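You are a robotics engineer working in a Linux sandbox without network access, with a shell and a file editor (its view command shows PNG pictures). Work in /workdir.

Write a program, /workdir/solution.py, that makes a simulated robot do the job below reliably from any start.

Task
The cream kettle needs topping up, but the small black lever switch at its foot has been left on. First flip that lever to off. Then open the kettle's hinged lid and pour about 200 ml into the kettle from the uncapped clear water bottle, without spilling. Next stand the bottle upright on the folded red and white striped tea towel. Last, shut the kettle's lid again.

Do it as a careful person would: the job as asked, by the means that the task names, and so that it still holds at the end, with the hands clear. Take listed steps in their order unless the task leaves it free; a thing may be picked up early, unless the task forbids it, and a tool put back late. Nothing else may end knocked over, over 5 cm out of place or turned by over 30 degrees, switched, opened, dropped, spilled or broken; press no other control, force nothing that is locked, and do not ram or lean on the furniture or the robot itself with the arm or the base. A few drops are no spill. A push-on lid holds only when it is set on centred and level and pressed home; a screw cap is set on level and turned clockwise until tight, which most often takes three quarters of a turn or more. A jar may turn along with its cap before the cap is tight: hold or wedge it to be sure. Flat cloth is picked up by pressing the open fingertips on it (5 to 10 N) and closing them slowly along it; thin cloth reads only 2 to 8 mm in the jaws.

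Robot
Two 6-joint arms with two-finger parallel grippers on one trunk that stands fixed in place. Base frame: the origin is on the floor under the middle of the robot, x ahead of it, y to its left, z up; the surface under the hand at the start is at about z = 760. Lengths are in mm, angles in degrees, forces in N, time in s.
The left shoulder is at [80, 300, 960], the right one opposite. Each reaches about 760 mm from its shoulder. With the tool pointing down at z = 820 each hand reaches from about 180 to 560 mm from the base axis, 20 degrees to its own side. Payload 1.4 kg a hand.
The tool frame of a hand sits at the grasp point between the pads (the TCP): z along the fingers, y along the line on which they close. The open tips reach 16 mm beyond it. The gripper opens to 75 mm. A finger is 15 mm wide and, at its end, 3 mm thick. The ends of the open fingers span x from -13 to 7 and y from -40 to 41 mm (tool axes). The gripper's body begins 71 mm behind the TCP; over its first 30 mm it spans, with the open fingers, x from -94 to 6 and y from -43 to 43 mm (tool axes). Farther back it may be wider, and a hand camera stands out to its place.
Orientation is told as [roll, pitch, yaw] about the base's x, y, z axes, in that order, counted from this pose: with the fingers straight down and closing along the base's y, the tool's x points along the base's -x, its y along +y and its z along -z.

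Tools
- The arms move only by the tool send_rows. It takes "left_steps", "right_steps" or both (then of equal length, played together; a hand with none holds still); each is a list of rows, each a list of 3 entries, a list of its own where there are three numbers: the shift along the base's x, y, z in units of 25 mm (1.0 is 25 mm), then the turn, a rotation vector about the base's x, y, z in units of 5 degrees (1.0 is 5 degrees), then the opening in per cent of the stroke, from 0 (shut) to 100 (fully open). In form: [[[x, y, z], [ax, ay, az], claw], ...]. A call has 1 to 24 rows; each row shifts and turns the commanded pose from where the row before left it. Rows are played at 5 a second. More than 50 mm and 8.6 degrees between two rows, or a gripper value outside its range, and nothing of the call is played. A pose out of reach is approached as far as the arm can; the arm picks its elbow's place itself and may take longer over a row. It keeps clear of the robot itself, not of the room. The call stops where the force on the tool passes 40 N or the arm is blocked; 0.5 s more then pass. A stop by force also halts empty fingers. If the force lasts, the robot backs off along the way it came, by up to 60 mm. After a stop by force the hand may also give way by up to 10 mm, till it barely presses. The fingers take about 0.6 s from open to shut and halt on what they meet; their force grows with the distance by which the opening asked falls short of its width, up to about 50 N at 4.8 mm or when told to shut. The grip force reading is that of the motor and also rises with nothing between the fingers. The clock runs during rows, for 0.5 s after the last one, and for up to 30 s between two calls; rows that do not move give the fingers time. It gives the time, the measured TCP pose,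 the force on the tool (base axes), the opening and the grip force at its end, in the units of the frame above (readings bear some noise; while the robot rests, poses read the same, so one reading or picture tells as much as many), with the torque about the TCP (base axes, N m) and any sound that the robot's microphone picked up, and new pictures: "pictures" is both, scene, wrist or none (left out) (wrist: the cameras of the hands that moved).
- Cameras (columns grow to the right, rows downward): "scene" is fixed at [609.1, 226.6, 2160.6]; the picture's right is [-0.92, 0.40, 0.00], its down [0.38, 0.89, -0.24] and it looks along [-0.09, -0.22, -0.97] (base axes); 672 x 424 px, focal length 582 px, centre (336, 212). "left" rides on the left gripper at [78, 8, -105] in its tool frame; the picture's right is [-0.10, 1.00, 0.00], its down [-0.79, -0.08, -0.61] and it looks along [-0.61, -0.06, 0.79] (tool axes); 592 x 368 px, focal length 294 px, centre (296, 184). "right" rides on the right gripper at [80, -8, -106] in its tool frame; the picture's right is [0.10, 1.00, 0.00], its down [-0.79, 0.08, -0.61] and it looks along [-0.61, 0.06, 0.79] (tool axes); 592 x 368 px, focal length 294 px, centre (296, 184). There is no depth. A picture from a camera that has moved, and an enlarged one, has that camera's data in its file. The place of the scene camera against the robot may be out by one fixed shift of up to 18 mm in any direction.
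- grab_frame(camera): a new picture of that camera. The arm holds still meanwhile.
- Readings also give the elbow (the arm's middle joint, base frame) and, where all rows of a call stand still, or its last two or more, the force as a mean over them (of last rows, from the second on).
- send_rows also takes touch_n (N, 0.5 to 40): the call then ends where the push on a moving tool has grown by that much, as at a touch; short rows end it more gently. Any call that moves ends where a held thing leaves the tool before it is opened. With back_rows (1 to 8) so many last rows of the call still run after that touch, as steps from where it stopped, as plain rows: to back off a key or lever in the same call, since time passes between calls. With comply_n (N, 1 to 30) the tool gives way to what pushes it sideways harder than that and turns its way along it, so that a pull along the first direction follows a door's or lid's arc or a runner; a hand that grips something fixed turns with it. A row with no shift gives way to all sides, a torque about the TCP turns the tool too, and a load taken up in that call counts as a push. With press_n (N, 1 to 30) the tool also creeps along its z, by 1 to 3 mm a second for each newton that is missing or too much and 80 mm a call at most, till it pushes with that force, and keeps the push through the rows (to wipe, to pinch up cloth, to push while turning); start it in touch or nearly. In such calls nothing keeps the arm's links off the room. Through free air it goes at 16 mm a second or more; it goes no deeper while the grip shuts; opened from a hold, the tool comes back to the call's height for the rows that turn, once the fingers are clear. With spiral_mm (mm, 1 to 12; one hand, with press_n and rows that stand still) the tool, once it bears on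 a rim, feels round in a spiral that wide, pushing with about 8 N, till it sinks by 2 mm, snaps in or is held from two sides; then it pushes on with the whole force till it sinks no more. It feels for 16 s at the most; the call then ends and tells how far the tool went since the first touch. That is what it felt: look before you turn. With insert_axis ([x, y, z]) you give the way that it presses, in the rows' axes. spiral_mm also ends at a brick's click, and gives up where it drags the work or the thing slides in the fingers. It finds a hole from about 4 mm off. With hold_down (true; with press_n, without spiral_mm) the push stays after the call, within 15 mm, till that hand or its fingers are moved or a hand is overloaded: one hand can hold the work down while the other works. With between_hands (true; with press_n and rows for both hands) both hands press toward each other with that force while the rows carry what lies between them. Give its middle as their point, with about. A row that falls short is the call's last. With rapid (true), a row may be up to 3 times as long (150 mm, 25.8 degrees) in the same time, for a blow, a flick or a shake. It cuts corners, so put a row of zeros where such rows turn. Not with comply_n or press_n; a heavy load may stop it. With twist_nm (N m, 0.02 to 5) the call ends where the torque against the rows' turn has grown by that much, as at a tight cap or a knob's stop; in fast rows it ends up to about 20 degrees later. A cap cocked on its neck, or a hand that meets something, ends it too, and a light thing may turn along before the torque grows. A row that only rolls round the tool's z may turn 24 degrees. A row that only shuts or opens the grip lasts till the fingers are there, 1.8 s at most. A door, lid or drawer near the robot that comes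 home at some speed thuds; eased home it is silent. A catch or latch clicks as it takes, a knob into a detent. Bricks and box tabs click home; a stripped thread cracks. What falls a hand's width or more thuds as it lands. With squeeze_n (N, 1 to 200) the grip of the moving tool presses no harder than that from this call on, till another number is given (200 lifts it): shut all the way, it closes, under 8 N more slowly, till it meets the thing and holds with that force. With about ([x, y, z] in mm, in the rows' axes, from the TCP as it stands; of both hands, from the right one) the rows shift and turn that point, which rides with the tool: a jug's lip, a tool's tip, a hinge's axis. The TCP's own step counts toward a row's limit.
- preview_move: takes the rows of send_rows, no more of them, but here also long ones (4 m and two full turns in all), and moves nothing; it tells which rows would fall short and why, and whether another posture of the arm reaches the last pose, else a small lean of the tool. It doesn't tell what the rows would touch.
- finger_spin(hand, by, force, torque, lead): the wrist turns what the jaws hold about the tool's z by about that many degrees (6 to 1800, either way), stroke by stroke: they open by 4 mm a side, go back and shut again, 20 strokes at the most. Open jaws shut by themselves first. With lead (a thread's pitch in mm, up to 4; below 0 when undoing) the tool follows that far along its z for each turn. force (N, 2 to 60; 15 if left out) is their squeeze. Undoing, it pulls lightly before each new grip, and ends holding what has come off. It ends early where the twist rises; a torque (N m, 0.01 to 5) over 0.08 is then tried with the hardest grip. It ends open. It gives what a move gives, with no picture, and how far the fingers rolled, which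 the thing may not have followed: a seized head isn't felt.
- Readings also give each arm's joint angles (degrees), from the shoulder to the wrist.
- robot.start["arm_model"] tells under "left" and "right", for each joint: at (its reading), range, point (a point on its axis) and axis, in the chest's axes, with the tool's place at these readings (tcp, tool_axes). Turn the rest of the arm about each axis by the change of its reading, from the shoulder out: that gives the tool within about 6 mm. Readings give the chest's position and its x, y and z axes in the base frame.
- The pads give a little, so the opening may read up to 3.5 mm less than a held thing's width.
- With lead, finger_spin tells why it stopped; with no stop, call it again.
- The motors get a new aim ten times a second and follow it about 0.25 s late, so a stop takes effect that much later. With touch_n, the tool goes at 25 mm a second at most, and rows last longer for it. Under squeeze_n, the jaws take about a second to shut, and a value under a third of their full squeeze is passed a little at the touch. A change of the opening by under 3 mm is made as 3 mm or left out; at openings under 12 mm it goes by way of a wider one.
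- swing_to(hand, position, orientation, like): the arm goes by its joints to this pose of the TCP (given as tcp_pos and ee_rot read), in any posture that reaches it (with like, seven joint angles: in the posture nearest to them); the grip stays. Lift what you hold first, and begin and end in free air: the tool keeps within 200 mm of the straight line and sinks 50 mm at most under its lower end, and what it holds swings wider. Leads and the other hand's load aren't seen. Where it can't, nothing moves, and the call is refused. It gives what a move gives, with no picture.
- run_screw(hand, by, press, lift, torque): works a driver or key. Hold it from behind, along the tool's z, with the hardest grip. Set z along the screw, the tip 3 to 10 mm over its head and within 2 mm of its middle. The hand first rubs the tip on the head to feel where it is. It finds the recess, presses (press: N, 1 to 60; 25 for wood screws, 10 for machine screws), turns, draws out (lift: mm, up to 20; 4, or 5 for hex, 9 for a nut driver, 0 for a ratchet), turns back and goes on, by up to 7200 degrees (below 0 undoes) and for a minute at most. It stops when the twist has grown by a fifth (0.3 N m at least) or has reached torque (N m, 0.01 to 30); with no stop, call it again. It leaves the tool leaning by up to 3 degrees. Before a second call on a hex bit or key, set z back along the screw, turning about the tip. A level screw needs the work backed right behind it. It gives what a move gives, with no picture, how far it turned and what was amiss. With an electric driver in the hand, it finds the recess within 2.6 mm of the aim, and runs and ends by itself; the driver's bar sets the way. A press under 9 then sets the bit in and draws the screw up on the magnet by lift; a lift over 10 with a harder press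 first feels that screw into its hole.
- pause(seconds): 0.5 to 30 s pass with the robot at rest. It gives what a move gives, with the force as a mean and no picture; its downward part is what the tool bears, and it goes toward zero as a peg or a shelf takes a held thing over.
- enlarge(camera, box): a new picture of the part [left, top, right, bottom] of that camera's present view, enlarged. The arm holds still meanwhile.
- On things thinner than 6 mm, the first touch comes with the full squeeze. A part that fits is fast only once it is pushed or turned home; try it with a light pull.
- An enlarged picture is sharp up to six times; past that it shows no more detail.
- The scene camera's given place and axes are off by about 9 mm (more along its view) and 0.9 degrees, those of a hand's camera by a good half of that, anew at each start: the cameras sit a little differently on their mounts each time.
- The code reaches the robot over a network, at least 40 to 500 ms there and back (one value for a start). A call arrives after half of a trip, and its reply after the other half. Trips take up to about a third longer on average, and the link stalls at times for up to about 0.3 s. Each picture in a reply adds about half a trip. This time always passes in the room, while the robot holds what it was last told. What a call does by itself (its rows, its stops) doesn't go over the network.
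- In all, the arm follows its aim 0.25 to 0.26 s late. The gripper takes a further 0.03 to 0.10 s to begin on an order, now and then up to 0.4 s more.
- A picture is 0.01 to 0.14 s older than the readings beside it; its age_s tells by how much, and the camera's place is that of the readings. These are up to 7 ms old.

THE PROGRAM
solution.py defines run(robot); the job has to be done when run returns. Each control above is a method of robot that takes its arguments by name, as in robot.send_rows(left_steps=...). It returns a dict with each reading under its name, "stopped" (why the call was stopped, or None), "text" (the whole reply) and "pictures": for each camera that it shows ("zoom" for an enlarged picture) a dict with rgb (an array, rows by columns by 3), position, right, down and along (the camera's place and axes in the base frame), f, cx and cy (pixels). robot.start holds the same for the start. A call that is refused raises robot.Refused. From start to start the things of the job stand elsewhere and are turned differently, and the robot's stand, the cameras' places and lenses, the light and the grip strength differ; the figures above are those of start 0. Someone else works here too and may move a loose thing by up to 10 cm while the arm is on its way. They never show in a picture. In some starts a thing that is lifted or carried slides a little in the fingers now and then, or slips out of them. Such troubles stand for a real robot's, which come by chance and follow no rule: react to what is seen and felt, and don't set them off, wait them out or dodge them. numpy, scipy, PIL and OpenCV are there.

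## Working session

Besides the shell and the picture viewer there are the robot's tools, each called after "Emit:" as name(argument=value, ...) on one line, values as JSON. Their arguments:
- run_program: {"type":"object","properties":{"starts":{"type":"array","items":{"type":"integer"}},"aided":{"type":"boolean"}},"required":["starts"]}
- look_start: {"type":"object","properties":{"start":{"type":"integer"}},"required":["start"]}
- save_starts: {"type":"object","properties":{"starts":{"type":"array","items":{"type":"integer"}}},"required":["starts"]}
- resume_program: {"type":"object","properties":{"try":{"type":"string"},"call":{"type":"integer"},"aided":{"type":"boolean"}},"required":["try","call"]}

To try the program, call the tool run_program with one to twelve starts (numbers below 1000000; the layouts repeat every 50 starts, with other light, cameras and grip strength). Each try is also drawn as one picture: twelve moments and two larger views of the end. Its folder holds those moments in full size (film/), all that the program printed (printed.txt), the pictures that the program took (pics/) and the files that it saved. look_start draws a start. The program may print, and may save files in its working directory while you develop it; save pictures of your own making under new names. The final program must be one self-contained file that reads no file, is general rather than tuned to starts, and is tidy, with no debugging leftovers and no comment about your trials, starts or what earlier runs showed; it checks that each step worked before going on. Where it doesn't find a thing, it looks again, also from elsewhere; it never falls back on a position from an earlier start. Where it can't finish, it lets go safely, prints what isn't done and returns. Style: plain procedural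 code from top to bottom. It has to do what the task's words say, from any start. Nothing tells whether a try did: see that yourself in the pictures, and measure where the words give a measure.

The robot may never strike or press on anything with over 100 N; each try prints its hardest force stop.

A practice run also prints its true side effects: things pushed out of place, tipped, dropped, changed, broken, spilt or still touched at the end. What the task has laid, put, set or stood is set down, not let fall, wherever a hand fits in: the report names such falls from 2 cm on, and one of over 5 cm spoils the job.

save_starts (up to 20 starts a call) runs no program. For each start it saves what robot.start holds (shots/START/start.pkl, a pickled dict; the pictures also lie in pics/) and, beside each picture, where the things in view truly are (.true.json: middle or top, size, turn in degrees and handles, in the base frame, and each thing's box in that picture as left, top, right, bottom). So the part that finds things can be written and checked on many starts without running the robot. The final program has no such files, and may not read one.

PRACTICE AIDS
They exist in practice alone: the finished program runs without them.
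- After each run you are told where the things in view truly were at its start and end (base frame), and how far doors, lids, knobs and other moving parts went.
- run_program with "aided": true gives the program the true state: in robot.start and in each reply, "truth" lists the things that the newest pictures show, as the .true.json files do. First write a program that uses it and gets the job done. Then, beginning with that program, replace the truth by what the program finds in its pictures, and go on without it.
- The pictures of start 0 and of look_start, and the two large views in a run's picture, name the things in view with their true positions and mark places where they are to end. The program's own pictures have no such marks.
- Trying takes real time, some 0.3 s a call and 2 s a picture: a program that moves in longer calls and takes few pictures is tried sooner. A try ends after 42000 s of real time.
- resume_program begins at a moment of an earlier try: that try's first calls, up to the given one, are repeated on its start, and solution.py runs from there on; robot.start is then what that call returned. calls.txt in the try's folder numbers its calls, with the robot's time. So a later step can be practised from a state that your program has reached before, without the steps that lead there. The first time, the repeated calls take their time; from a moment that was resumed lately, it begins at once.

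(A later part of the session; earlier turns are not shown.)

```bash
cd /workdir/dev && cat parts/c_see.py parts/c_things.py
```

```text
# ---------------------------------------------------------------- pictures

def camera_at(arm, tool):
    return chained(tool, (arm["mount"][0], arm["mount"][1] @ turn_by(arm["skew"])))


def pixels(view, camera, points):
    p = within(camera, points)
    return view["centre"] + view["f"] * p[..., :2] / np.maximum(p[..., 2:], 1.0)


def sample(image, uv):
    """Interpolated values at pixel places of any shape."""
    flat = np.clip(uv, -9, 2000).astype(np.float32).reshape(-1, 2) - 0.5
    grid = np.vstack([flat, np.zeros((1024 - len(flat) % 1024, 2), np.float32)]).reshape(-1, 1024, 2)
    found = cv2.remap(image, grid, None, cv2.INTER_LINEAR, borderMode=cv2.BORDER_REPLICATE)
    return found.reshape(grid.size // 2, -1)[:len(flat)].reshape(uv.shape[:-1] + image.shape[2:])


def soft(x):
    return (1 / (1 + np.exp(-np.clip(x, -30, 30)))).astype(np.float32)


def finger_outline(side, gap):
    shape = np.array([(6, 0, 16), (-7, 0, 16), (-21, 0, 2), (-50, 0, -30), (-70, 0, -58), (6, 30, -66),
                      (6, 19, -36), (6, 9.5, -14), (6, 6.3, -1), (6, 3.2, 15)])
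    return (shape + [0, gap / 2, 0]) * [1, side, 1]


def free_of_hand(arm, view):
    """1 where the picture shows the room, 0 on the hand itself and along the picture's border."""
    wide = arm["gap"] / 2 + 30
    body = [(6, -wide, -59), (6, wide, -59), (-94, wide + 30, -100), (-94, -wide - 30, -100)]
    mask = np.ones(view["rgb"].shape[:2], np.uint8)
    for part in (finger_outline(1, arm["gap"]), finger_outline(-1, arm["gap"]), body):
        corners = np.round(pixels(view, arm["mount"], part)).astype(np.int32)
        cv2.fillConvexPoly(mask, cv2.convexHull(corners), 0)
    free = (cv2.distanceTransform(mask, cv2.DIST_L2, 3) > view["f"] / 50).astype(np.float32)
    free[:2] = free[-2:] = free[:, :2] = free[:, -2:] = 0
    return free


def new_view(arm, picture):
    """A picture with the joint readings that go with it and its maps of dark and cream."""
    rgb = picture["rgb"].astype(np.float32)
    view = dict(rgb=rgb, f=picture["f"], centre=np.array([picture["cx"], picture["cy"]], float),
                read=arm["read"] + arm["slack"], camera=camera_at(arm, tool_now(arm)))
    view["free"] = free_of_hand(arm, view)
    smooth = np.log(cv2.GaussianBlur(rgb, (0, 0), 1.0) + 8)
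    light = cv2.GaussianBlur(rgb.mean(2), (0, 0), 0.6)
    bright = np.percentile(light, 85)
    tones = smooth[..., :2] - smooth[..., 1:]
    if arm["tint"] is None:
        arm["tint"] = np.median(tones[light > bright], axis=0)
    view["red"], view["yellow"] = np.moveaxis(tones - arm["tint"], 2, 0)
    view["light"] = light / bright
    view["dark"] = soft((0.42 - view["light"]) / 0.04)
    view["cream"] = (soft((view["yellow"] - 0.03) / 0.012) * soft((0.17 - view["yellow"]) / 0.015)
                     * (1 - view["dark"]))
    return view


def look(job, arm):
    view = new_view(arm, job["robot"].grab_frame(camera=arm["hand"])["pictures"][arm["hand"]])
    if arm["gap"] > STROKE - 1:
        arm["brightest"] = np.maximum(arm["brightest"], view["rgb"].max(2))
        arm["lens"] = dict(f=view["f"], centre=view["centre"], free=cv2.blur(view["free"], (25, 25)))
    return view


def look_closely(job, arm, point, radius):
    """An enlarged picture of the ball about a point."""
    camera = camera_at(arm, tool_now(arm))
    size = 2 * arm["lens"]["centre"]
    half = arm["lens"]["f"] * radius / within(camera, point)[2]
    half = np.clip(half, size[1] / 12, size[1] / 2) * size / size[1]
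    middle = np.clip(pixels(arm["lens"], camera, point), half, size - half)
    box = [int(x) for x in np.r_[middle - half, middle + half]]
    return new_view(arm, job["robot"].enlarge(camera=arm["hand"], box=box)["pictures"]["zoom"])


def measure_mount(arm):
    """Place the camera on the hand by where it sees the open fingertips."""
    lens, tips, seen = arm["lens"], [], []
    for side in (-1, 1):
        tips.append([6, side * (STROKE / 2 + 2), 16])
        expected = pixels(lens, arm["mount"], tips[-1])
        outline = pixels(lens, arm["mount"], finger_outline(side, STROKE)) - expected + [14, 9]
        pattern = np.full((36 * 8, 28 * 8), 255, np.uint8)
        cv2.fillPoly(pattern, [np.round(outline * 8 - 0.5).astype(np.int32)], 0)
        pattern = cv2.resize(pattern, (28, 36), interpolation=cv2.INTER_AREA).astype(np.float32)
        left, top = np.round(expected - [54, 41]).astype(int)
        window = arm["brightest"][top:top + 100, left:left + 108].astype(np.float32)
        window = np.minimum(window, np.float32(2.6 * np.percentile(window, 8) + 10))
        match = cv2.matchTemplate(window, cv2.GaussianBlur(pattern, (0, 0), 0.7), cv2.TM_CCOEFF_NORMED)
        row, column = np.add(np.unravel_index(match[1:-1, 1:-1].argmax(), match[1:-1, 1:-1].shape), 1)
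        if match[row, column] < 0.8:
            return
        peak = [0.5 * (a - c) / min(a - 2 * b + c, -1e-6)
                for a, b, c in (match[row, column - 1:column + 2], match[row - 1:row + 2, column])]
        seen.append(np.add([left + column + 14, top + row + 9], peak))
    axes = arm["mount"][1]
    place = least_squares(lambda p: (pixels(lens, (p, axes), tips) - seen).ravel(), arm["mount"][0]).x
    arm["mount"] = place, axes


def pose_seeing(arm, eye, target, roll=0.0):
    """The tool pose with the camera at eye and the target in the clear part of its picture."""
    sight = target - eye
    axes = pointing(bearing(sight), -elevation(sight), roll) @ ry(27)
    return eye - axes @ arm["mount"][0], axes


# ---------------------------------------------------------------- finding the kettle

def kettle_radius(height):
    return 78.6 - 0.1053 * (height - 32.4)


def kettle_outline(eye):
    """Edge points seen from eye, their tangents, the way out of the cream or the base, their kinds.

    Kinds: 0 cream to dark, 1 cream to anything, 2 dark to anything.
    """
    parts = []

    def add(radius, height, angles, upright, outward, kind, facing, wanted=True):
        points = circle(radius, height, angles)
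        out = unit(points * [1, 1, 0])
        around, rising = np.cross(UP, out), UP - 0.1053 * out
        normal = outward * (around if upright else UP)
        if upright and kind == 1:
            normal = out
        shown = wanted & (((out + 0.1 * UP) * unit(eye - points)).sum(1) > facing)
        parts.append(np.c_[points, rising if upright else around, normal + 0 * points,
                           np.full(len(points), kind)][shown])

    a = np.arange(0, 360, 4.0)
    off_handle, off_lever = abs(a - 180), abs(a - LEVER_BEARING)
    add(78.6, 32.4, a, False, -1, 0, 0.25, (off_handle > 25) & (off_lever > 9))
    add(60.1, 208, a, False, 1, 1, 0.25, (off_handle > 25) & (off_handle < 125))
    add(89.5, 0.5, a, False, -1, 2, 0.2, (off_handle > 25) & (off_lever > 22))
    z = np.arange(42, 186, 6.0)
    half = np.degrees(np.arccos(np.clip(kettle_radius(eye[2]) / length(eye[:2]), -1, 1)))
    for angle in (bearing(eye) - half, bearing(eye) + half):
        add(kettle_radius(z), z, angle, True, 1, 1, -1, abs(angle % 360 - 180) > 22)
    z = np.arange(56, 150, 7.0)
    add(kettle_radius(z), z, 67.9 + (z - 100) / 1000, True, 1, 0, 0.35)
    add(kettle_radius(z), z, 87.9 - (z - 100) / 1000, True, -1, 0, 0.35)
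    add(kettle_radius(49.8), 49.8, np.linspace(72, 84, 4), False, 1, 0, 0.35)
    add(kettle_radius(159.9), 159.9, np.linspace(72, 84, 4), False, -1, 0, 0.35)
    table = np.vstack(parts)
    return table[:, :3], table[:, 3:6], table[:, 6:9], table[:, 9]


def kettle_edges(view, camera, reach):
    """Match the outline to edges within reach pixels; camera is in the kettle's frame."""
    points, tangents, outward, kinds = kettle_outline(camera[0])
    uv = pixels(view, camera, points)
    along = unit(pixels(view, camera, points + tangents) - uv)
    across = np.c_[-along[:, 1], along[:, 0]]
    across *= np.sign(((pixels(view, camera, points + outward) - uv) * across).sum(1))[:, None]
    steps = np.arange(-reach - 6, reach + 6.1, 0.5)
    grid = (uv[:, None, None] + steps[:, None, None] * across[:, None, None]
            + np.array([[-1.2], [0], [1.2]]) * along[:, None, None])
    cream, dark, colour = (sample(view[name], grid).mean(2) for name in ("cream", "dark", "rgb"))
    inner = np.arange(12, len(steps) - 12)

    def mean(profile, first, last):
        total = np.cumsum(profile, 1)
        return (total[:, inner + last] - total[:, inner + first - 1]) / (last - first + 1)

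    cream_ends = mean(cream, -8, -1) - mean(cream, 1, 8)
    dark_begins = mean(dark, 1, 4) - mean(dark, -8, -1) + 0.3
    score = np.choose(kinds.astype(int)[:, None],
                      [np.minimum(cream_ends, dark_begins), cream_ends, mean(dark, -8, -1) - mean(dark, 1, 8)])
    best = np.argmax(score - 0.25 * (steps[inner] / reach) ** 2, 1)[:, None]
    rows = np.arange(len(points))[:, None]
    strip = colour[rows, inner[best] + np.arange(-8, 9)]
    slope = length(strip[:, 2:] - strip[:, :-2])
    near = np.argmax((slope * np.exp(-np.arange(-7, 8) ** 2 / 32))[:, 2:-2], 1)[:, None] + np.arange(5)
    weight = np.maximum(slope[rows, near] - 0.5 * slope[rows, near].max(1, keepdims=True), 1e-9)
    offset = steps[inner[best]][:, 0] + 0.5 * np.average(near - 7, axis=1, weights=weight)
    hits = uv + offset[:, None] * across
    good = (score[rows, best][:, 0] > 0.4) & (sample(view["free"], hits) > 0.5)
    return (points[good], hits[good], across[good]), (sample(view["free"], uv) > 0.5).sum()


def edge_errors(view, camera, edges):
    points, hits, across = edges
    return ((pixels(view, camera, points) - hits) * across).sum(1)


def robust(errors, scale):
    return np.sign(errors) * np.sqrt(np.log1p((errors / scale) ** 2))


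def fit_kettle(view, guess, tilt, height):
    """The kettle's pose that fits the picture, or None; tilt and height say how free those are."""
    def pose(x):
        return guess[0] + x[:3], turn_by(x[3:]) @ guess[1]

    def camera(x):
        return chained(inverted(pose(x)), view["camera"])

    def residuals(x):
        return np.r_[robust(edge_errors(view, camera(x), edges), max(0.5, reach / 5)),
                     x / [30, 30, height, tilt, tilt, 4]]

    x = np.zeros(6)
    for reach in (20, 12, 8, 4, 3):
        edges, shown = kettle_edges(view, camera(x), reach)
        if len(edges[0]) < 20:
            return None
        x = least_squares(residuals, x, max_nfev=15).x
    close = abs(edge_errors(view, camera(x), edges)) < 1
    view["edges"] = tuple(part[close] for part in edges)
    view["share"] = close.sum() / max(shown, 1)
    return pose(x) if close.sum() >= 40 and view["share"] > 0.6 else None


def search_kettle(view, tilt):
    """The best place and heading for a cream cone on a black base anywhere on the table."""
    marks = np.array([(kettle_radius(z), a, z, 0) for z in (42, 80, 120, 160, 198)
                      for a in (-62, -35, -12, 12, 35, 62)]
                     + [(r, a, z, 1) for r, z in ((89, 12), (80, 27)) for a in range(-60, 61, 24)]
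                     + [(35, -80, 220, 1), (35, 80, 220, 1), (45, 0, 218, 1), (0, 0, 223, 1)]
                     + [(kettle_radius(z) + 13, a, z, 2) for z in (55, 90, 125, 160) for a in (-85, 85)])
    maps = cv2.GaussianBlur(np.dstack([view["cream"], view["dark"], view["free"]]), (0, 0), 1.5)
    eye = view["camera"][0]

    def best_of(feet, rolls):
        angles = marks[:, 1] + bearing((eye - feet).T)[:, None]
        points = feet[:, None] + circle(marks[:, 0], marks[:, 2], angles)
        found = []
        for roll in rolls:
            cream, dark, free = np.moveaxis(sample(maps, pixels(view, (eye, view["camera"][1] @ rz(roll)),
                                                                points)), 2, 0)
            score = sum((value * free)[:, marks[:, 3] == kind].mean(1) for kind, value in
                        enumerate([cream - 0.4, 0.8 * (dark - 0.4), 0.6 * (0.3 - cream)]))
            found.append((score.max(), roll, feet[score.argmax()]))
        return max(found, key=lambda entry: entry[0])

    def lattice(*axes):
        return np.stack(np.meshgrid(*axes), -1).reshape(-1, 3).astype(float)

    heights = TABLE + 8 * tilt * np.array([-1, -0.5, 0, 0.5, 1])
    _, roll, foot = best_of(lattice(np.arange(280, 900, 16), np.arange(-650, 651, 16), heights), (-tilt, 0, tilt))
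    near = np.arange(-18, 19, 6)
    _, roll, foot = best_of(foot + lattice(near, near, near), roll + tilt * np.array([-0.5, 0, 0.5]))
    camera = eye, view["camera"][1] @ rz(roll)

    z = np.arange(58, 156, 12.0)
    marks = np.array([(kettle_radius(h), a, h, 1) for h in z for a in (72, 79, 86)]
                     + [(kettle_radius(h) + 3, 180, h, 1) for h in (50, 55, 60, 190, 195, 200)]
                     + [(80, LEVER_BEARING, 36, 1), (84, LEVER_BEARING, 38, 1)]
                     + [(kettle_radius(h), a, h, -1.3) for h in z for a in (61, 97)])
    headings = np.arange(0, 360, 3.0)
    points = circle(marks[:, 0], marks[:, 2], marks[:, 1] + headings[:, None])
    facing = np.clip(4 * ((unit(points * [1, 1, 0]) + 0.1 * UP) * unit(eye - foot - points)).sum(2) - 0.8, 0, 1)
    uv = pixels(view, camera, foot + points)
    score = (1 - sample(view["cream"], uv) - 0.2 * (marks[:, 3] > 0)) * sample(view["free"], uv) * facing
    pose = foot, rz(headings[(score @ marks[:, 3]).argmax()])
    return chained(view["camera"], chained(inverted(camera), pose))


def silhouette(job, view, points):
    """1 inside the outline of a convex part of the kettle."""
    corners = np.round(16 * pixels(view, view["camera"], placed(job["kettle"], points)) - 8).astype(np.int32)
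    return cv2.fillConvexPoly(np.zeros(view["dark"].shape, np.uint8), cv2.convexHull(corners), 1, shift=4)


def angle_shown(job, view, parts_at, angles, behind):
    """The angle at which a black moving thing best covers what is dark, away from what lies behind it.

    None if the picture does not show enough of both ends of its way.
    """
    shapes = np.array([np.max([silhouette(job, view, part) for part in parts_at(angle)], 0) for angle in angles])
    shapes *= 1 - silhouette(job, view, behind)
    if min((shape * view["free"]).sum() / (shape.sum() + 1) for shape in shapes[[0, -1]]) < 0.6:
        return None
    return angles[(shapes * (view["dark"] - 0.5) * view["free"]).sum((1, 2)).argmax()]


def calibrate(job, arm):
    """Fit the joints' misreadings and the kettle's place to those of the arm's pictures that agree.

    Whatever the joints misread, the TCP's place is read nearly right where the arm starts from.
    """
    usual, spread = np.array([(0, 0.5), (0, 0.8), (0, 0.8), (0, 2.5), (0, 2.5), (0, 4),
                              (0, 0.01), (0.04, 0.06), (0.04, 0.08), (0.25, 0.2), (0.25, 0.2), (0, 0.1),
                              (0, 0.4), (0, 0.4), (0, 0.4), (0, 1.5), (0, 1), (0, 2.5), (0, 2), (0, 2), (0, 2)]).T
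    told, views = arm["told"], arm["views"]
    weights = [weight_torques(arm, view["read"]) for view in views]

    def errors(x):
        job["kettle"] = arm["kettle"] = np.array([x[0], x[1], TABLE + x[2]]), rz(x[3])
        offsets, flex, skew, longer, aside = np.split(usual + spread * x[4:], [6, 12, 15, 18])
        arm.update(offsets=offsets, flex=flex, skew=skew, tcp=told["tcp"] + longer)
        astray = forward(told, arm["home"] + misreading(arm, arm["home"]))[0] - forward(told, arm["home"])[0]
        arm["root"] = told["root"] - astray + aside
        cameras = [camera_at(arm, forward(arm, view["read"] + offsets + flex * weight))
                   for view, weight in zip(views, weights)]
        return [edge_errors(view, chained(inverted(job["kettle"]), camera), view["edges"])
                for view, camera in zip(views, cameras)]

    start = np.r_[job["kettle"][0][:2], 0, bearing(job["kettle"][1][:, 0]), np.zeros(len(spread))]
    x = least_squares(lambda x: np.r_[np.concatenate(errors(x)) / 3, x[2] / 1.5, x[4:]], start, x_scale="jac").x
    misfits = [np.sqrt(np.mean(e ** 2)) for e in errors(x)]
    if max(misfits) > 2.2 and len(views) > 3:
        del views[int(np.argmax(misfits))]
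        calibrate(job, arm)


# ---------------------------------------------------------------- finding the bottle and the towel

def bottle_marks(eye, blur):
    """Pairs of points on and beside the neck ring, the label's stripes and its sides, and their kinds."""
    around = bearing(eye) + np.linspace(-1, 1, 13) * 62
    half = np.degrees(np.arccos(min(32 / length(eye[:2]), 1)))
    sides = bearing(eye) + np.array([-half, half])
    pairs = []

    def add(kind, on, beside):
        pairs.append(np.c_[on.reshape(-1, 3), beside.reshape(-1, 3), np.full(on.size // 3, kind)])

    add(0, circle(16, RING, around), circle(16, RING + 2 + 2 * blur, around))
    add(0, circle(16.5 - blur, RING, np.repeat(sides, 3)), circle(17 + 2 * blur, RING, np.repeat(sides, 3)))
    add(1, circle(32, 61.6 + min(blur, 2.4), around), circle(32, 61.6 - 1.5 * blur, around))
    add(1, circle(32 - blur, 64, np.repeat(sides, 3)), circle(32 + blur, 64, np.repeat(sides, 3)))
    add(2, circle(32, 111, around), circle(32, np.resize([110 - 1.5 * blur, 114 + blur], 13), around))
    heights = np.linspace(70, 106, 6)[:, None]
    add(3, circle(32 - blur, heights, sides), circle(32 + blur, heights, sides))
    table = np.vstack(pairs)
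    return table[:, :3], table[:, 3:6], table[:, 6]


def bottle_evidence(view, places, turns, blur, play):
    """How well each of the four kinds of marks shows, for many poses of the bottle; and how much is in sight.

    The label's thin upper stripe counts as met within play pixels.
    """
    on, beside, kinds = bottle_marks(within((places[0], turns[0]), view["camera"][0]), blur)
    blue = np.clip(-view["yellow"] / 0.6, 0, 1).astype(np.float32)
    maps = np.dstack([np.clip((view["yellow"] - 0.25) / 0.5, 0, 1), blue, view["light"], view["free"],
                      cv2.dilate(blue, np.ones((2 * play + 1, 2 * play + 1)))])
    a, b = (sample(maps, pixels(view, view["camera"], places[:, None] + points @ turns.transpose(0, 2, 1)))
            for points in (on, beside))
    step = np.choose(kinds.astype(int), [a[..., 0] - b[..., 0], a[..., 1] - b[..., 1],
                                         np.minimum(2 * (a[..., 4] - b[..., 1]), 0.6),
                                         np.minimum(4 * abs(a[..., 2] - b[..., 2]), 1)])
    free = a[..., 3] * b[..., 3]
    return [np.stack([x[:, kinds == kind].mean(1) for kind in range(4)], 1) for x in (step * free, free)]


def fit_bottle(view, guess, spread):
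    """The bottle's pose near a guess and how well its marks show; spread is for shift and turn in its frame."""
    draw, spread, found = np.random.default_rng(0), np.array(spread), []
    pixel = length(guess[0] + 120 * UP - view["camera"][0]) / view["f"]
    for width in (0.4, 1, 1):
        middle, scatter = np.zeros(6), width ** 2 * np.eye(6)
        for count, blur, play in ((3000, 5, 3), (1000, 4, 2), (600, 3, 1.3), (400, 2, 0.8), (300, 1.5, 0.4),
                                  (300, 1.5, 0), (200, 1.5, 0)):
            x = np.vstack([middle, draw.multivariate_normal(middle, scatter, count)])
            turns = guess[1] @ Rotation.from_rotvec(np.radians(x[:, 3:] * spread[3:])).as_matrix()
            places = placed(guess, x[:, :3] * spread[:3] + 90 * UP) - 90 * turns[:, :, 2]
            shown, free = bottle_evidence(view, places, turns, np.clip(blur * pixel, 1, 3.5), round(play / pixel))
            cost = 0.01 * (x ** 2).sum(1) - shown @ [1, 1, 1, 0.25]
            best, *close = np.argsort(cost)[:24]
            middle, scatter = x[best], 1.4 * np.cov(x[close].T) + 0.1 * scatter
        found.append((cost[best], (places[best], turns[best]), shown[best] / np.maximum(free[best], 0.5)))
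    return min(found, key=lambda entry: entry[0])[1:]


def ray_to_level(view, uv, height):
    eye, axes = view["camera"]
    ray = axes @ np.r_[(uv - view["centre"]) / view["f"], 1]
    return eye + ray * (height - eye[2]) / ray[2]


def level_at(job, place):
    """The height of what a bottle stands on there."""
    on_towel = job["towel"] is not None and length(place[:2] - job["towel"][:2]) < 80
    return TABLE + TOWEL_TOP * on_towel


def spot_bottle(job, arm, view):
    """The foot of a standing bottle that shows its yellow neck ring and, enlarged, its label; or None.

    A ring alone leaves a hint.
    """
    gold = ((view["yellow"] > 0.33) & (view["red"] > -0.05) & (view["free"] > 0)).astype(np.uint8)
    likely = []
    for left, top, wide, high, _ in cv2.connectedComponentsWithStats(cv2.dilate(gold, np.ones((3, 3))))[2][1:]:
        middle = np.array([left + wide / 2, top + high / 2])
        level = level_at(job, ray_to_level(view, middle, TABLE + TOWEL_TOP + RING))
        neck = ray_to_level(view, middle, level + RING)
        size = max(wide, high) * within(view["camera"], neck)[2] / view["f"]
        if 15 < size < 55 and 60 < neck[0] < 850 and abs(neck[1]) < 750:
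            guess = neck - RING * UP, rz(bearing(neck - view["camera"][0]))
            likely.append((*fit_bottle(view, guess, [20, 6, 3, 0.5, 0.5, 0]), level))
            job["hints"].append(neck[:2])
    for pose, shown, level in sorted(likely, key=lambda entry: -entry[1][:3].sum())[:2]:
        if shown[0] > 0.1:
            close = look_closely(job, arm, pose[0] + 130 * UP, 100)
            pose, shown = fit_bottle(close, pose, [15, 4, 3, 0.5, 0.5, 0])
            if shown[0] > 0.35 and shown[1] + shown[2] > 0.3 and min(shown[2:]) > 0.15:
                return np.r_[pose[0][:2], level]
    return None


def spot_towel(job, arm, view):
    """The middle of the top of the red and white towel, or None. A part of it leaves a hint."""
    cell, corner = 3.0, np.array([60, -600])
    x, y = np.meshgrid(np.arange(230), np.arange(420))
    grid = np.dstack([corner + cell * np.dstack([x, y]), np.full(x.shape, TABLE + TOWEL_TOP / 2)])
    uv = pixels(view, view["camera"], grid)
    red = (sample(view["red"], uv) > 0.5) & (sample(view["yellow"], uv) < 0.2) & (sample(view["free"], uv) > 0.5)
    red = cv2.medianBlur(red.astype(np.uint8), 3)
    count, labels = cv2.connectedComponents(cv2.dilate(red, np.ones((13, 13))))
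    for label in range(1, count):
        cells = np.argwhere((labels == label) & (red > 0))[:, ::-1].astype(np.float32)
        middle, sides, _ = cv2.minAreaRect(cells)
        if 90 < cell * max(sides) < 200 and 0.2 < len(cells) / (np.prod(sides) + 1) < 0.85:
            place = corner + cell * np.array(middle)
            if cell * min(sides) > 118 and cell * max(sides) > 148:
                return np.r_[place, TABLE + TOWEL_TOP]
            job["hints"].append(place)
    return None
```

```bash
cd /workdir/dev && cat parts/d_room.py
```

```text
# ---------------------------------------------------------------- keeping clear

PARKED = np.array([0.0, -15, 95, 80, 0, 0])
BOTTLE_SHAPE = [(31, 3), (32, 40), (32, 90), (32, 135), (24, 158), (18, 175), (17, 195), (13, 213)]
BOTTLE_POINTS = np.vstack([circle(r, z, np.arange(0, 360, 30)) for r, z in BOTTLE_SHAPE])
FINGER_POINTS = np.array([(6, 3, 16), (-7, 3, 16), (6, 8, -5), (-26, 8, -5), (6, 14, -25), (-44, 14, -25),
                          (6, 30, -62), (-25, 30, -62), (-50, 30, -62), (-72, 30, -62), (-94, 30, -62)])
BODY_POINTS = np.array(list(itertools.product((6, -44, -94), (-43, 0, 43), (-62, -100)))
                       + list(itertools.product((61, 97), (-26, 26), (-124, -88))) + [(40, 0, -108)]
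                       + [(-9, 0, -130), (-79, 0, -130), (-44, 35, -130), (-44, -35, -130)])
COMPASS = circle(1, 0, np.arange(0, 360, 15))
STAND = list(itertools.product((-76, 170), (-430, 430), [0]))
LIMB_RADII = (38, 38, 38, 35, 35, 35, 35, 45, 35)


def arm_points(arm, q, gap, tips=True, hold=None):
    """Balls that cover the held bottle, the hand and, last, the arm: middles and radii."""
    tool, (shoulder, elbow, wrist, palm) = links(arm, q)
    finger = FINGER_POINTS[0 if tips else 4:] + [0, gap / 2, 0]
    held = BOTTLE_POINTS[:0] if hold is None else placed(hold, BOTTLE_POINTS)
    hand = placed(tool, np.vstack([held, finger, finger * [1, -1, 1], BODY_POINTS]))
    limbs = [palm, (palm + wrist) / 2, *np.linspace(wrist, elbow, 6), (shoulder + elbow) / 2]
    return np.vstack([hand, limbs]), np.r_[np.zeros(len(hand)), LIMB_RADII]


def outside(*excess):
    """Distance from a box or a drum, given the excess over each of its half sizes."""
    excess = np.array(excess)
    return np.linalg.norm(np.maximum(excess, 0), axis=0) + np.minimum(excess.max(0), 0)


def lid_frame(angle):
    """What the lid's swing does to the kettle's frame."""
    return HINGE - ry(-angle) @ HINGE, ry(-angle)


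def distance_to_kettle(job, points):
    local = within(job["kettle"], points)
    x, y, z = local.T
    r = np.hypot(x, y)
    u, v, w = within(lid_frame(job["lid"]), local).T
    return np.min([outside(r - kettle_radius(z), z - RIM), outside(r - 90, z - 24),
                   outside(np.hypot(x - 55, y) - 25, abs(z - 200) - 13),
                   outside(abs(x + 100) - 42, abs(y) - 13, abs(z - 125) - 85),
                   outside(np.hypot(u, v) - 62, abs(w - 218) - 7),
                   length(np.c_[u, v, w] - KNOB) - 12,
                   length(local - circle(112, 32, LEVER_BEARING)) - 20], 0)


def distance_to_bottle(job, points, radii):
    """How far balls are from the standing bottle, with a margin that grows with their size."""
    u, v, w = (points - job["bottle"]).T
    return np.minimum(outside(np.hypot(u, v) - 32, w - 150), outside(np.hypot(u, v) - 18, w - LIP[2])) - 1.25 * radii


def clearance(job, arm, q, gap=None, tips=True):
    """The least distance of the arm, and of the bottle that it holds, from all else.

    Walls may stand anywhere beyond the hull of the robot at its start and the things of the job.
    Other things may stand anywhere on the table but round those things, so the hand comes low
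    only there, and only once it is known where the bottle is.
    """
    points, radii = arm_points(arm, q, arm["opening"] if gap is None else gap, tips, arm["hold"])
    x, y, z = points.T
    gaps = [outside(abs(x - 47) - 123, abs(y) - 430, abs(z - 828) - 28)]
    things = []
    if job["kettle"] is not None:
        gaps.append(distance_to_kettle(job, points))
        things = [(job["kettle"][0], 310)] + [(job[name], 250) for name in ("bottle", "towel") if job[name] is not None]
    walls = np.max([job["extent"]] + [COMPASS @ place + radius - 50 for place, radius in things], 0)
    gaps.append(50 + (walls - points @ COMPASS.T).min(1))
    room = [z - TABLE - 200]
    if job["bottle"] is not None:
        room += [radius - length((points - place)[:, :2]) for place, radius in things]
        if all(each["hold"] is None for each in (arm, other_arm(job, arm))):
            gaps.append(distance_to_bottle(job, points, radii) + radii)
    theirs, sizes = other_arm(job, arm)["resting"]
    bare = 0 if arm["hold"] is None else len(BOTTLE_POINTS)
    return min((np.min(gaps, 0) - radii).min(), np.max(room, 0)[radii == 0].min(),
               (z - radii)[bare:].min() - TABLE - 12,
               (length(points[:, None] - theirs) - radii[:, None] - sizes).min() - 25)


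def other_arm(job, arm):
    return job["arms"]["left" if arm["hand"] == "right" else "right"]


def joint_line(start, end):
    count = 1 + int(abs(end - start).max() / 4)
    return [start + t * (end - start) for t in np.linspace(0, 1, count + 1)[1:]]


def route(job, arm, start, goal, widening=1.0):
    """A short clear way between two postures, in legs; or None.

    Near its ends it may come as close to things as they are; the room widens by so many mm a degree.
    """
    ends = np.array([start, goal])
    room = np.array([clearance(job, arm, q) for q in ends])

    def clear(q):
        return clearance(job, arm, q) > min(35, (room - 4 + widening * abs(q - ends).max(1)).min())

    withdrawn = [inverse(arm, shifted(backed(forward(arm, q), back), up * UP))
                 for q in ends for back in (0, 40, 90) for up in (0, 40, 90, 150, 220)]
    drawn_in = [q + share * (PARKED - q) * [0, 1, 1, 1, 0, 0] for q in ends for share in (0, 0.3, 0.6, 1)]
    scattered = drawn_in + np.random.default_rng(0).normal(size=(16, 8, 6)) * [10, 12, 16, 20, 14, 8]
    others = [*withdrawn, *drawn_in, *np.vstack(scattered)]
    stops = np.array([start, goal] + [q for q in others if leeway(q) > 0 and clear(q)])
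    cost = length(stops[:, None] - stops) + 25
    for _ in range(600):
        onward = dijkstra(cost, indices=1, return_predecessors=True)[1]
        if onward[0] < 0:
            break
        order = [0]
        while order[-1] != 1:
            order.append(onward[order[-1]])
        legs = {(a, b): joint_line(stops[a], stops[b]) for a, b in zip(order, order[1:])}
        blocked = [pair for pair, leg in legs.items() if not all(map(clear, leg))]
        if not blocked:
            return list(legs.values())
        for a, b in blocked:
            cost[a, b] = cost[b, a] = np.inf
    return route(job, arm, start, goal, widening / 3) if widening > 0.1 else None


def travel(job, arm, goal):
    for _ in range(2):
        legs = route(job, arm, joints_now(arm), goal) if clearance(job, arm, goal) > 0 else None
        if legs is None:
            raise Unfinished("no clear way for the %s arm" % arm["hand"])
        stopped = next(filter(None, (follow(job, arm, leg) for leg in legs)), None)
        if stopped is None:
            return
        if stopped != OUT_OF_REACH:
            raise Unfinished("the %s arm was stopped on its way" % arm["hand"])
    if abs(joints_now(arm) - goal).max() > 10:
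        raise Unfinished("the %s arm cannot reach far enough" % arm["hand"])


def parked(arm):
    return np.r_[arm["home"][0], PARKED[1:]]


def park(job, arm):
    travel(job, arm, parked(arm))


# ---------------------------------------------------------------- looking round

def spot_kettle(job, view, doubt):
    """The kettle's pose as this picture shows it, given a doubt in degrees about the camera's."""
    known = None if job["kettle"] is None else fit_kettle(view, job["kettle"], doubt, 8 * doubt)
    if known is not None and view["share"] > 0.8:
        return known
    other = dict(view)
    fresh = fit_kettle(other, search_kettle(view, doubt), doubt, 8 * doubt)
    if fresh is None or (known is not None and len(other["edges"][0]) < 1.15 * len(view["edges"][0])):
        return known
    view.update(other)
    return fresh


def viewpoints(job, arm, target, nearest, farthest, lowest=0):
    """Postures clear of everything that have the target in view from between two distances."""
    found = []
    for out, swing, height, roll in itertools.product((130, 210, 290, 370, 450, 530), range(-60, 61, 15),
                                                      (900, 980, 1060, 1150, 1240), (-70, 0, 70)):
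        eye = np.r_[arm["root"][:2], 0] + circle(out, height, swing)
        if nearest < length(eye - target) < farthest and eye[0] > 150 and abs(eye[1]) < 430 and height > lowest:
            q = inverse(arm, pose_seeing(arm, eye, target, roll))
            if leeway(q) > 6 and clearance(job, arm, q, STROKE) > 45:
                found.append(q)
    return found


def kettle_viewpoints(job, arm, nearest, farthest):
    """Viewpoints for the kettle, from the side that shows its gauge if there are enough of those."""
    postures = viewpoints(job, arm, placed(job["kettle"], [0, 0, 110]), nearest, farthest)
    eyes = [within(job["kettle"], camera_at(arm, forward(arm, q))[0]) for q in postures]
    facing = [q for q, eye in zip(postures, eyes) if 25 < bearing(eye) < 119]
    return facing if len(facing) >= 10 else postures


def unlike(postures, others):
    """How far each posture is from the nearest of the others."""
    return length((np.array(postures)[:, None] - others) * [1, 1, 1, 1, 1, 0.5]).min(1)


def like_first(postures, near):
    return sorted(postures, key=lambda q: unlike([q], [near])[0])


def tour(job, arm, postures, count):
    """Go to the first few postures that are unlike each other, and yield a picture from each."""
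    visited = []
    for q in postures:
        fresh = not visited or unlike([q], visited)[0] > 25
        if len(visited) < count and fresh and route(job, arm, joints_now(arm), q) is not None:
            visited.append(q)
            travel(job, arm, q)
            yield look(job, arm)


def learn_from(job, arm, view):
    """Add a picture of the kettle to the arm's calibration; begin afresh if the kettle has been moved."""
    sure = len(arm["views"]) >= 3
    pose = spot_kettle(job, view, 2 if sure else 5)
    if pose is not None:
        if sure and length((pose[0] - arm["kettle"][0])[:2]) > 35:
            arm["views"].clear()
        arm["views"].append({key: view[key] for key in ("f", "centre", "read", "edges")})
        job["kettle"] = pose
        measure_mount(arm)
        calibrate(job, arm)


def study_kettle(job, arm, count, nearest, farthest):
    """Look at the kettle from unlike postures, to learn its place and how the joints misread."""
    used = [view["read"] for view in arm["views"]] or [PARKED]
    for _ in range(2 * count):
        choices = kettle_viewpoints(job, arm, nearest, farthest)
        if len(arm["views"]) >= count or not choices:
            break
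        used.append(choices[int(np.argmax(unlike(choices, used)))])
        for view in tour(job, arm, used[-1:], 1):
            learn_from(job, arm, view)
    park(job, arm)


def find_kettle(job):
    for bend, (swing, aside) in itertools.product((65, 85), ((25, 0), (0, 20), (50, 0), (0, 55))):
        for arm in job["arms"].values():
            posture = np.array([parked(arm)[0] - swing * arm["side"], -5, 90, bend, aside * arm["side"], 0])
            if clearance(job, arm, posture) > 30:
                travel(job, arm, posture)
                learn_from(job, arm, look(job, arm))
                if arm["views"]:
                    return arm
                park(job, arm)
    raise Unfinished("the kettle was not found")


def observe(job, target, marks, read, misfit, nearest, farthest):
    """Look at a place with the free hands until read makes something of a picture; else return None.

    The fingers should not hide the marks. misfit rates the way from the place to the camera.
    """
    options = []
    for arm in job["arms"].values():
        def cost(q):
            camera = camera_at(arm, forward(arm, q))
            shown = sample(arm["lens"]["free"], pixels(arm["lens"], camera, marks))
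            return misfit(camera[0] - target) + abs(q[5]) / 5 + 60 * (1 - shown.min())

        if arm["hold"] is None:
            postures = sorted(viewpoints(job, arm, target, nearest, farthest), key=cost)
            options += [(cost(q), arm, postures) for q in postures[:1]]
    for _, arm, postures in sorted(options, key=lambda option: option[0]):
        readings = (read(job, arm, view) for view in tour(job, arm, postures, 2))
        found = next((reading for reading in readings if reading is not None), None)
        park(job, arm)
        if found is not None:
            return found
    return None


def find(job, name):
    """Search for the bottle or the towel: where it was last seen, where most hints agree, and all round.

    The towel can come to be hidden by the bottle or by the arm that holds it; then its last sighting stands.
    """
    spot, height, slope = (spot_bottle, 160, 28) if name == "bottle" else (spot_towel, 40, 70)
    places = [(400, 150), (380, -120), (350, 380), (600, 150), (400, -300), (600, -150), (180, 520), (180, -520)]
    last_seen = job[name]
    if last_seen is not None:
        places.insert(0, last_seen[:2])
    job.update({name: None, "hints": []})
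    tried = [(0, 0)]
    for place in places:
        for _ in range(2):
            tried.append(place)
            target = np.r_[place, TABLE + height]
            job[name] = observe(job, target, [target], spot,
                                lambda way: abs(elevation(way) - slope) + abs(length(way) - 380) / 8, 250, 650)
            if job[name] is not None:
                return
            hints = np.array([hint for hint in job["hints"] if length(hint - tried).min() > 40])
            if len(hints) == 0:
                break
            place = hints[(length(hints[:, None] - hints) < 30).sum(1).argmax()]
    if name == "bottle" or last_seen is None:
        raise Unfinished("the %s was not found" % name)
    job[name] = last_seen


def examine(job, marks, bearings, angle_of):
    """The angle of the kettle's part that moves between the marks, seen from low down along one of the bearings."""
    part = np.mean(marks, 0)
    target = placed(job["kettle"], part * [0.7, 0.7, 0.35] + 80 * UP)

    def misfit(way):
        line = np.linspace(placed(job["kettle"], part), target + way, 30) - job["bottle"]
        hidden = outside(length(line[:, :2]) - 32, line[:, 2] - LIP[2]).min() < 35
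        askew = abs(wrapped(bearing(way @ job["kettle"][1]) - np.array(bearings))).min()
        return askew + abs(elevation(line[-1] - line[0]) - 8) + length(way) / 20 + 99 * hidden

    def read(job, arm, view):
        pose = spot_kettle(job, view, 0.3)
        if pose is None:
            return None
        job["kettle"] = pose
        return angle_of(job, arm)

    angle = observe(job, target, placed(job["kettle"], marks), read, misfit, 280, 600)
    if angle is None:
        raise Unfinished("the kettle is out of sight")
    return angle


def survey(job):
    arms = list(job["arms"].values())
    for arm in arms:
        place, axes = tool_now(arm)
        if glide(job, arm, (place + 130 * UP, ry(-15) @ axes), 40):
            raise Unfinished("the %s arm cannot rise" % arm["hand"])
        park(job, arm)
    finder = find_kettle(job)
    for arm in sorted(arms, key=lambda arm: arm is not finder):
        study_kettle(job, arm, 6, 330, 750)
    find(job, "bottle")
    find(job, "towel")
    for arm in arms:
        study_kettle(job, arm, 12, 250, 520)


def sight_kettle(job, arm, near):
    """Refresh the kettle's pose with this hand, from a posture like the one given. Returns whether it stayed put."""
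    for view in tour(job, arm, like_first(kettle_viewpoints(job, arm, 250, 520), near), 4):
        pose = spot_kettle(job, view, 0.3)
        if pose is not None:
            before, job["kettle"] = job["kettle"], pose
            return length(pose[0] - before[0]) < 15
    raise Unfinished("the %s hand cannot see the kettle" % arm["hand"])


def face_kettle(job, plan):
    """Make a plan, and make sure with the hand that it names that the kettle is where the plan has it."""
    find(job, "bottle")
    for _ in range(4):
        arm, pose, choice = plan(job)
        if sight_kettle(job, arm, inverse(arm, pose)):
            return arm, choice
        park(job, arm)
    raise Unfinished("the kettle does not stay in place")
```

```bash
cd /workdir/dev && cat parts/f_lid.py; cat t94.py; cat ed.py; cat sm.sh
```

```text
# ---------------------------------------------------------------- the lid

# Ways to hold the shut lid: the point held, the tool's axes, the TCP's offset, the least width, a cost
SIDE_GRIPS = [dict(point=KNOB, axes=pointing(heading, pitch), offset=np.array([low, 0, 6]), width=15,
                   cost=abs(abs(heading) - 78) / 4 + (6 - low) / 2)
              for heading in np.r_[-110:-59:5, 60:111:5] for pitch, low in ((3, 6), (-1, 5), (-4, 3))]
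FRONT_GRIPS = [dict(point=KNOB, axes=pointing(heading, -5), offset=np.array([1, 0, -4]), width=15,
                    cost=abs(heading - 180) / 4) for heading in range(150, 211, 5)]
EDGE_GRIPS = [dict(point=circle(53, 216, -0.85 * heading), axes=pointing(heading, pitch, 90 * np.sign(heading)),
                   offset=np.zeros(3), width=4, cost=abs(abs(heading) - 90) / 4 + pitch / 2)
              for heading in np.r_[-110:-79:5, 80:111:5] for pitch in (0, 4)]


def on_lid(job, grip, angle, lead=0.0, back=0.0, up=0.0):
    """The tool holding the lid at an angle, turned ahead of it by lead; or drawn back from there."""
    axes = ry(-lead) @ grip["axes"]
    place = grip["point"] + up * UP + axes @ (grip["offset"] - [0, 0, back])
    return chained(job["kettle"], chained(lid_frame(angle), (place, axes)))


def plan_lid(job, arms, *ways):
    """Each way is a choice of grips and an angle to swing to; the first that can be followed is taken.

    Returns the best arm for it, a pose before the lid, and the grip with that angle.
    """
    for grips, goal in ways:
        stages = [(job["lid"], 55), *((angle, 0) for angle in np.linspace(job["lid"], goal, 5)), (goal, 55)]
        best = -np.inf, None
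        for arm, grip in itertools.product(arms, grips):
            poses = [on_lid(job, grip, angle, back=back) for angle, back in stages]
            path = [inverse(arm, pose) for pose in poses]
            joints = min(map(leeway, path))
            if joints > -2:
                room = min(clearance(dict(job, lid=angle), arm, q, KNOB_GAP, tips=False)
                           for q, (angle, _) in zip(path, stages))
                spare = min(distance_to_bottle(job, *arm_points(arm, q, KNOB_GAP)).min() for q in path)
                score = min(joints, 12) + joints / 20 + 2 * min(room, 8) + min(spare, 30) / 1.5 - grip["cost"]
                if spare > 12 and score > best[0]:
                    best = score, (arm, poses[0], (grip, goal))
        if best[1] is not None:
            return best[1]
    raise Unfinished("the lid is out of reach")


def lid_angle(job, arm):
    """How far the lid is open, as this hand sees it."""
    around = np.arange(0, 360, 10)
    disc = np.vstack([circle(61, 213, around), circle(58, 218, around), circle(35, 224, around)])
    disc[:, 0] = np.minimum(disc[:, 0], 48)
    knob = KNOB + np.vstack([circle(r, z, around) for r, z in ((6, -12), (12.5, -1), (12.5, 4), (7, 8.5))])
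    view = look_closely(job, arm, placed(job["kettle"], [0, 0, 250]), 100)
    angles = np.arange(0, LID_OPEN + 5, 4)
    return angle_shown(job, view, lambda angle: [placed(lid_frame(angle), part) for part in (disc, knob)],
                       angles, circle(60, RIM, around))


def lid_stands_open(job):
    """Look at the lid. It rests only shut, on its catch or nearly upright."""
    marks = [placed(lid_frame(angle), KNOB + [x, 0, 0]) for angle in (0, LID_OPEN) for x in (-30, 20)]
    upright = examine(job, marks, (-90, 90), lid_angle) > LID_OPEN / 2
    job["lid"] = max(job["lid"], LID_OPEN - 7) if upright else min(job["lid"], LID_AJAR)
    return upright


def grip_lid(job, arm, grip):
    """Go to the lid with the fingers half open and shut them. Returns whether they hold it."""
    set_fingers(job, arm, KNOB_GAP)
    travel(job, arm, solved(arm, [on_lid(job, grip, job["lid"], back=55, up=8)])[0])
    return (reach(job, arm, on_lid(job, grip, job["lid"], back=35, up=6), tolerance=2.5)
            and close_on_lid(job, arm, grip))


def close_on_lid(job, arm, grip):
    if reach(job, arm, on_lid(job, grip, job["lid"]), 8):
        set_fingers(job, arm, 0, squeeze_n=200)
    return grip["width"] < arm["gap"] < 28


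def leave_lid(job, arm, grip):
    set_fingers(job, arm, KNOB_GAP)
    glide(job, arm, on_lid(job, grip, job["lid"], back=5, up=5), 8)
    glide(job, arm, on_lid(job, grip, job["lid"], back=55, up=8))
    set_fingers(job, arm, STROKE)
    park(job, arm)


def lid_held_at(job, arm, grip):
    """The lid's angle that the hand's place stands for, and how far the hand is off its arc."""
    now = within(job["kettle"], placed(tool_now(arm), -grip["offset"]))[::2] - HINGE[::2]
    shut = (grip["point"] - HINGE)[::2]
    return bearing(now) - bearing(shut), length(now) - length(shut)


def swing_lid(job, arm, grip, goal):
    """Take the lid round its hinge, at first only a little. Returns whether it came along."""
    for stop in sorted({min(job["lid"] + 21, goal), goal}):
        path = [on_lid(job, grip, angle) for angle in np.linspace(job["lid"], stop, 12)[1:]]
        follow(job, arm, solved(arm, path), 8, push=NO_PUSH)
        job["lid"] = np.clip(lid_held_at(job, arm, grip)[0], 0, LID_OPEN)
        if job["lid"] < stop - 11:
            return False
    return True


def undo_catch(job, arm, grip):
    """Twist and lift the knob ever harder, leaning against the kettle's tipping, until the lid jumps up.

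    The twist turns the knob in the fingers, so they let go of it afterwards.
    """
    before, last = np.array(lid_held_at(job, arm, grip)), 0.0
    ramps = (0, 16, 28, 28), (0.3, 1.9, 2, 3.5), (1.2, 2.4, 3.3, 9)
    for step in range(1, 15):
        twist, lean, lift = (np.interp(step, (0, 4, 7, 14), ramp) for ramp in ramps)
        glide(job, arm, on_lid(job, grip, 0, twist), 8, push=job["kettle"][1] @ [lean, 0, lift])
        angle, astray = lid_held_at(job, arm, grip) - before
        undone, last = angle > np.clip(last + 2.5, 6.5, 10), angle
        if arm["gap"] < 15 or astray < -15 or (undone and astray > -3):
            break
    glide(job, arm, tool_now(arm), 8, push=NO_PUSH)
    set_fingers(job, arm, KNOB_GAP)
    job["lid"] = LID_AJAR
    return undone


def hand_lid_over(job):
    """Where the knob's arc leads out of reach, one hand raises the lid a little and the other takes its edge."""
    helper, (knob, _) = face_kettle(job, lambda job: plan_lid(job, job["arms"].values(), (FRONT_GRIPS, LID_RAISED)))
    if not (grip_lid(job, helper, knob) and swing_lid(job, helper, knob, LID_RAISED)):
        return leave_lid(job, helper, knob)
    taker, pose, (edge, _) = plan_lid(job, [other_arm(job, helper)], (EDGE_GRIPS, LID_OPEN))
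    sight_kettle(job, taker, inverse(taker, pose))
    held = grip_lid(job, taker, edge)
    leave_lid(job, helper, knob)
    if held:
        swing_lid(job, taker, edge, LID_OPEN + 1)
    leave_lid(job, taker, edge)


def open_lid(job):
    ways = (SIDE_GRIPS, LID_OPEN), (SIDE_GRIPS, LID_LOW)
    for _ in range(4):
        arm, (grip, goal) = face_kettle(job, lambda job: plan_lid(job, job["arms"].values(), *ways))
        undone = grip_lid(job, arm, grip) and undo_catch(job, arm, grip)
        if undone and goal == LID_OPEN and close_on_lid(job, arm, grip):
            swing_lid(job, arm, grip, LID_OPEN + 1)
        leave_lid(job, arm, grip)
        if undone and goal == LID_LOW:
            hand_lid_over(job)
        if lid_stands_open(job):
            return
    raise Unfinished("the lid does not stay open")


def press_home(job, arm, grip):
    """Push the knob down ever harder, at last with a twist as well, until the catch clicks."""
    pose = on_lid(job, grip, 0)
    for force, twist in ((3, 0), (6, 0), (10, 0), (14, 0), (15, 6), (17, 12), (18, 20), (25, 24)):
        if not job["clicked"] and arm["gap"] > grip["width"]:
            pose = on_lid(job, grip, 0, -twist)
            glide(job, arm, pose, push=-force * UP)
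    glide(job, arm, pose, push=NO_PUSH)


def shut_lid(job):
    """Lower the lid by its knob, or by its edge until the knob is in reach, and press it home."""
    ways = [(SIDE_GRIPS, 1)] + [(EDGE_GRIPS, LID_LOW + more) for more in (0, 8, 16, 28)]
    job["clicked"] = False
    lid_stands_open(job)
    for _ in range(5):
        arm, (grip, goal) = face_kettle(job, lambda job: plan_lid(job, job["arms"].values(), *ways))
        if grip_lid(job, arm, grip):
            swing_lid(job, arm, grip, goal)
            if goal < LID_LOW:
                press_home(job, arm, grip)
        leave_lid(job, arm, grip)
        if not lid_stands_open(job) and job["clicked"]:
            return
    raise Unfinished("the lid does not latch")
from dv import *
import re
ims=[]
paddle = np.array(list(itertools.product((24, 54), (-13, 13), (-3.5, 3.5))))
for run in sys.argv[1:]:
    ns=[int(m) for m in re.findall(r'-\s*(\d+)\s+\d+ lever_angle',open(f'/workdir/runs/{run}/out.txt').read())]
    for n,job,arm,v,T in views(run):
        if n in ns:
            e=within(job['kettle'],v['camera'][0])
            im=label(v,f"{run} b{bearing(e):.0f} el{elevation(e-[0,0,30]):.0f} d{length(e):.0f}")
            for a,c in((0,(0,255,0)),(14,(255,0,0))):
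                uv=pixels(v,v['camera'],placed(job['kettle'],(LEVER_PIVOT + paddle @ ry(a).T) @ rz(LEVER_BEARING).T))
                lines(im,cv2.convexHull(uv.astype(np.float32))[:,0],c)
            lines(im,pixels(v,v['camera'],placed(job['kettle'],circle(89.5,.5,np.arange(0,360,5)))),(0,200,255))
            ims.append(im)
        if n>max(ns): break
tile(ims,2,592)
def sub(f,a,b,n=1):
    p='/workdir/dev/parts/'+f; s=open(p).read(); assert a in s,(f,a); open(p,'w').write(s.replace(a,b) if n==0 else s.replace(a,b,n))
def put(f,name,new):
    """replace top-level function `name` (new may be '' or several functions)"""
    import re
    p='/workdir/dev/parts/'+f; s=open(p).read(); m=re.search(r'^def %s\(.*?(?=^def |^# ----|\Z)'%name,s,re.S|re.M); assert m,name
    tail=s[m.end():]; new=new.strip('\n')
    open(p,'w').write(s[:m.start()]+(new+('\n\n\n' if tail else '\n') if new else '')+tail)
#!/bin/bash
cd /workdir/runs; for d in $1*; do echo -n "== $d: "; grep -E "MISS| ! |False|plan_|weigh|MOVED|lever_angle|lid_angle|check_hold|set_down|Error" $d/out.txt | sed -E 's/^ *[0-9]+- *([0-9]+) +[0-9]+ /\1:/; s/array//g; s/, None, ..\)/)/; s/[0-9]+:weigh /W/; s/ +! ([0-9]+) send_rows None ..heard: ([a-z]+).*/\2/; s/ +! ([0-9]+) send_rows None .*out of reach.*/\1:OOR/; s/[0-9]+:check_hold \[ *([0-9]+).*gap (.*)/h\1,\2/; s/plan_(lid|hook|bottle) \(.(.)[a-z]+.,? ?(-?[0-9]*).*/\1\2\3/; s/[0-9]+:(lid|lever)_angle \(.[a-z]+., (.*)\)/A\2/; s/set_down.*/SD/' | tr '\n' ' ' | cut -c1-900; echo; done
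```

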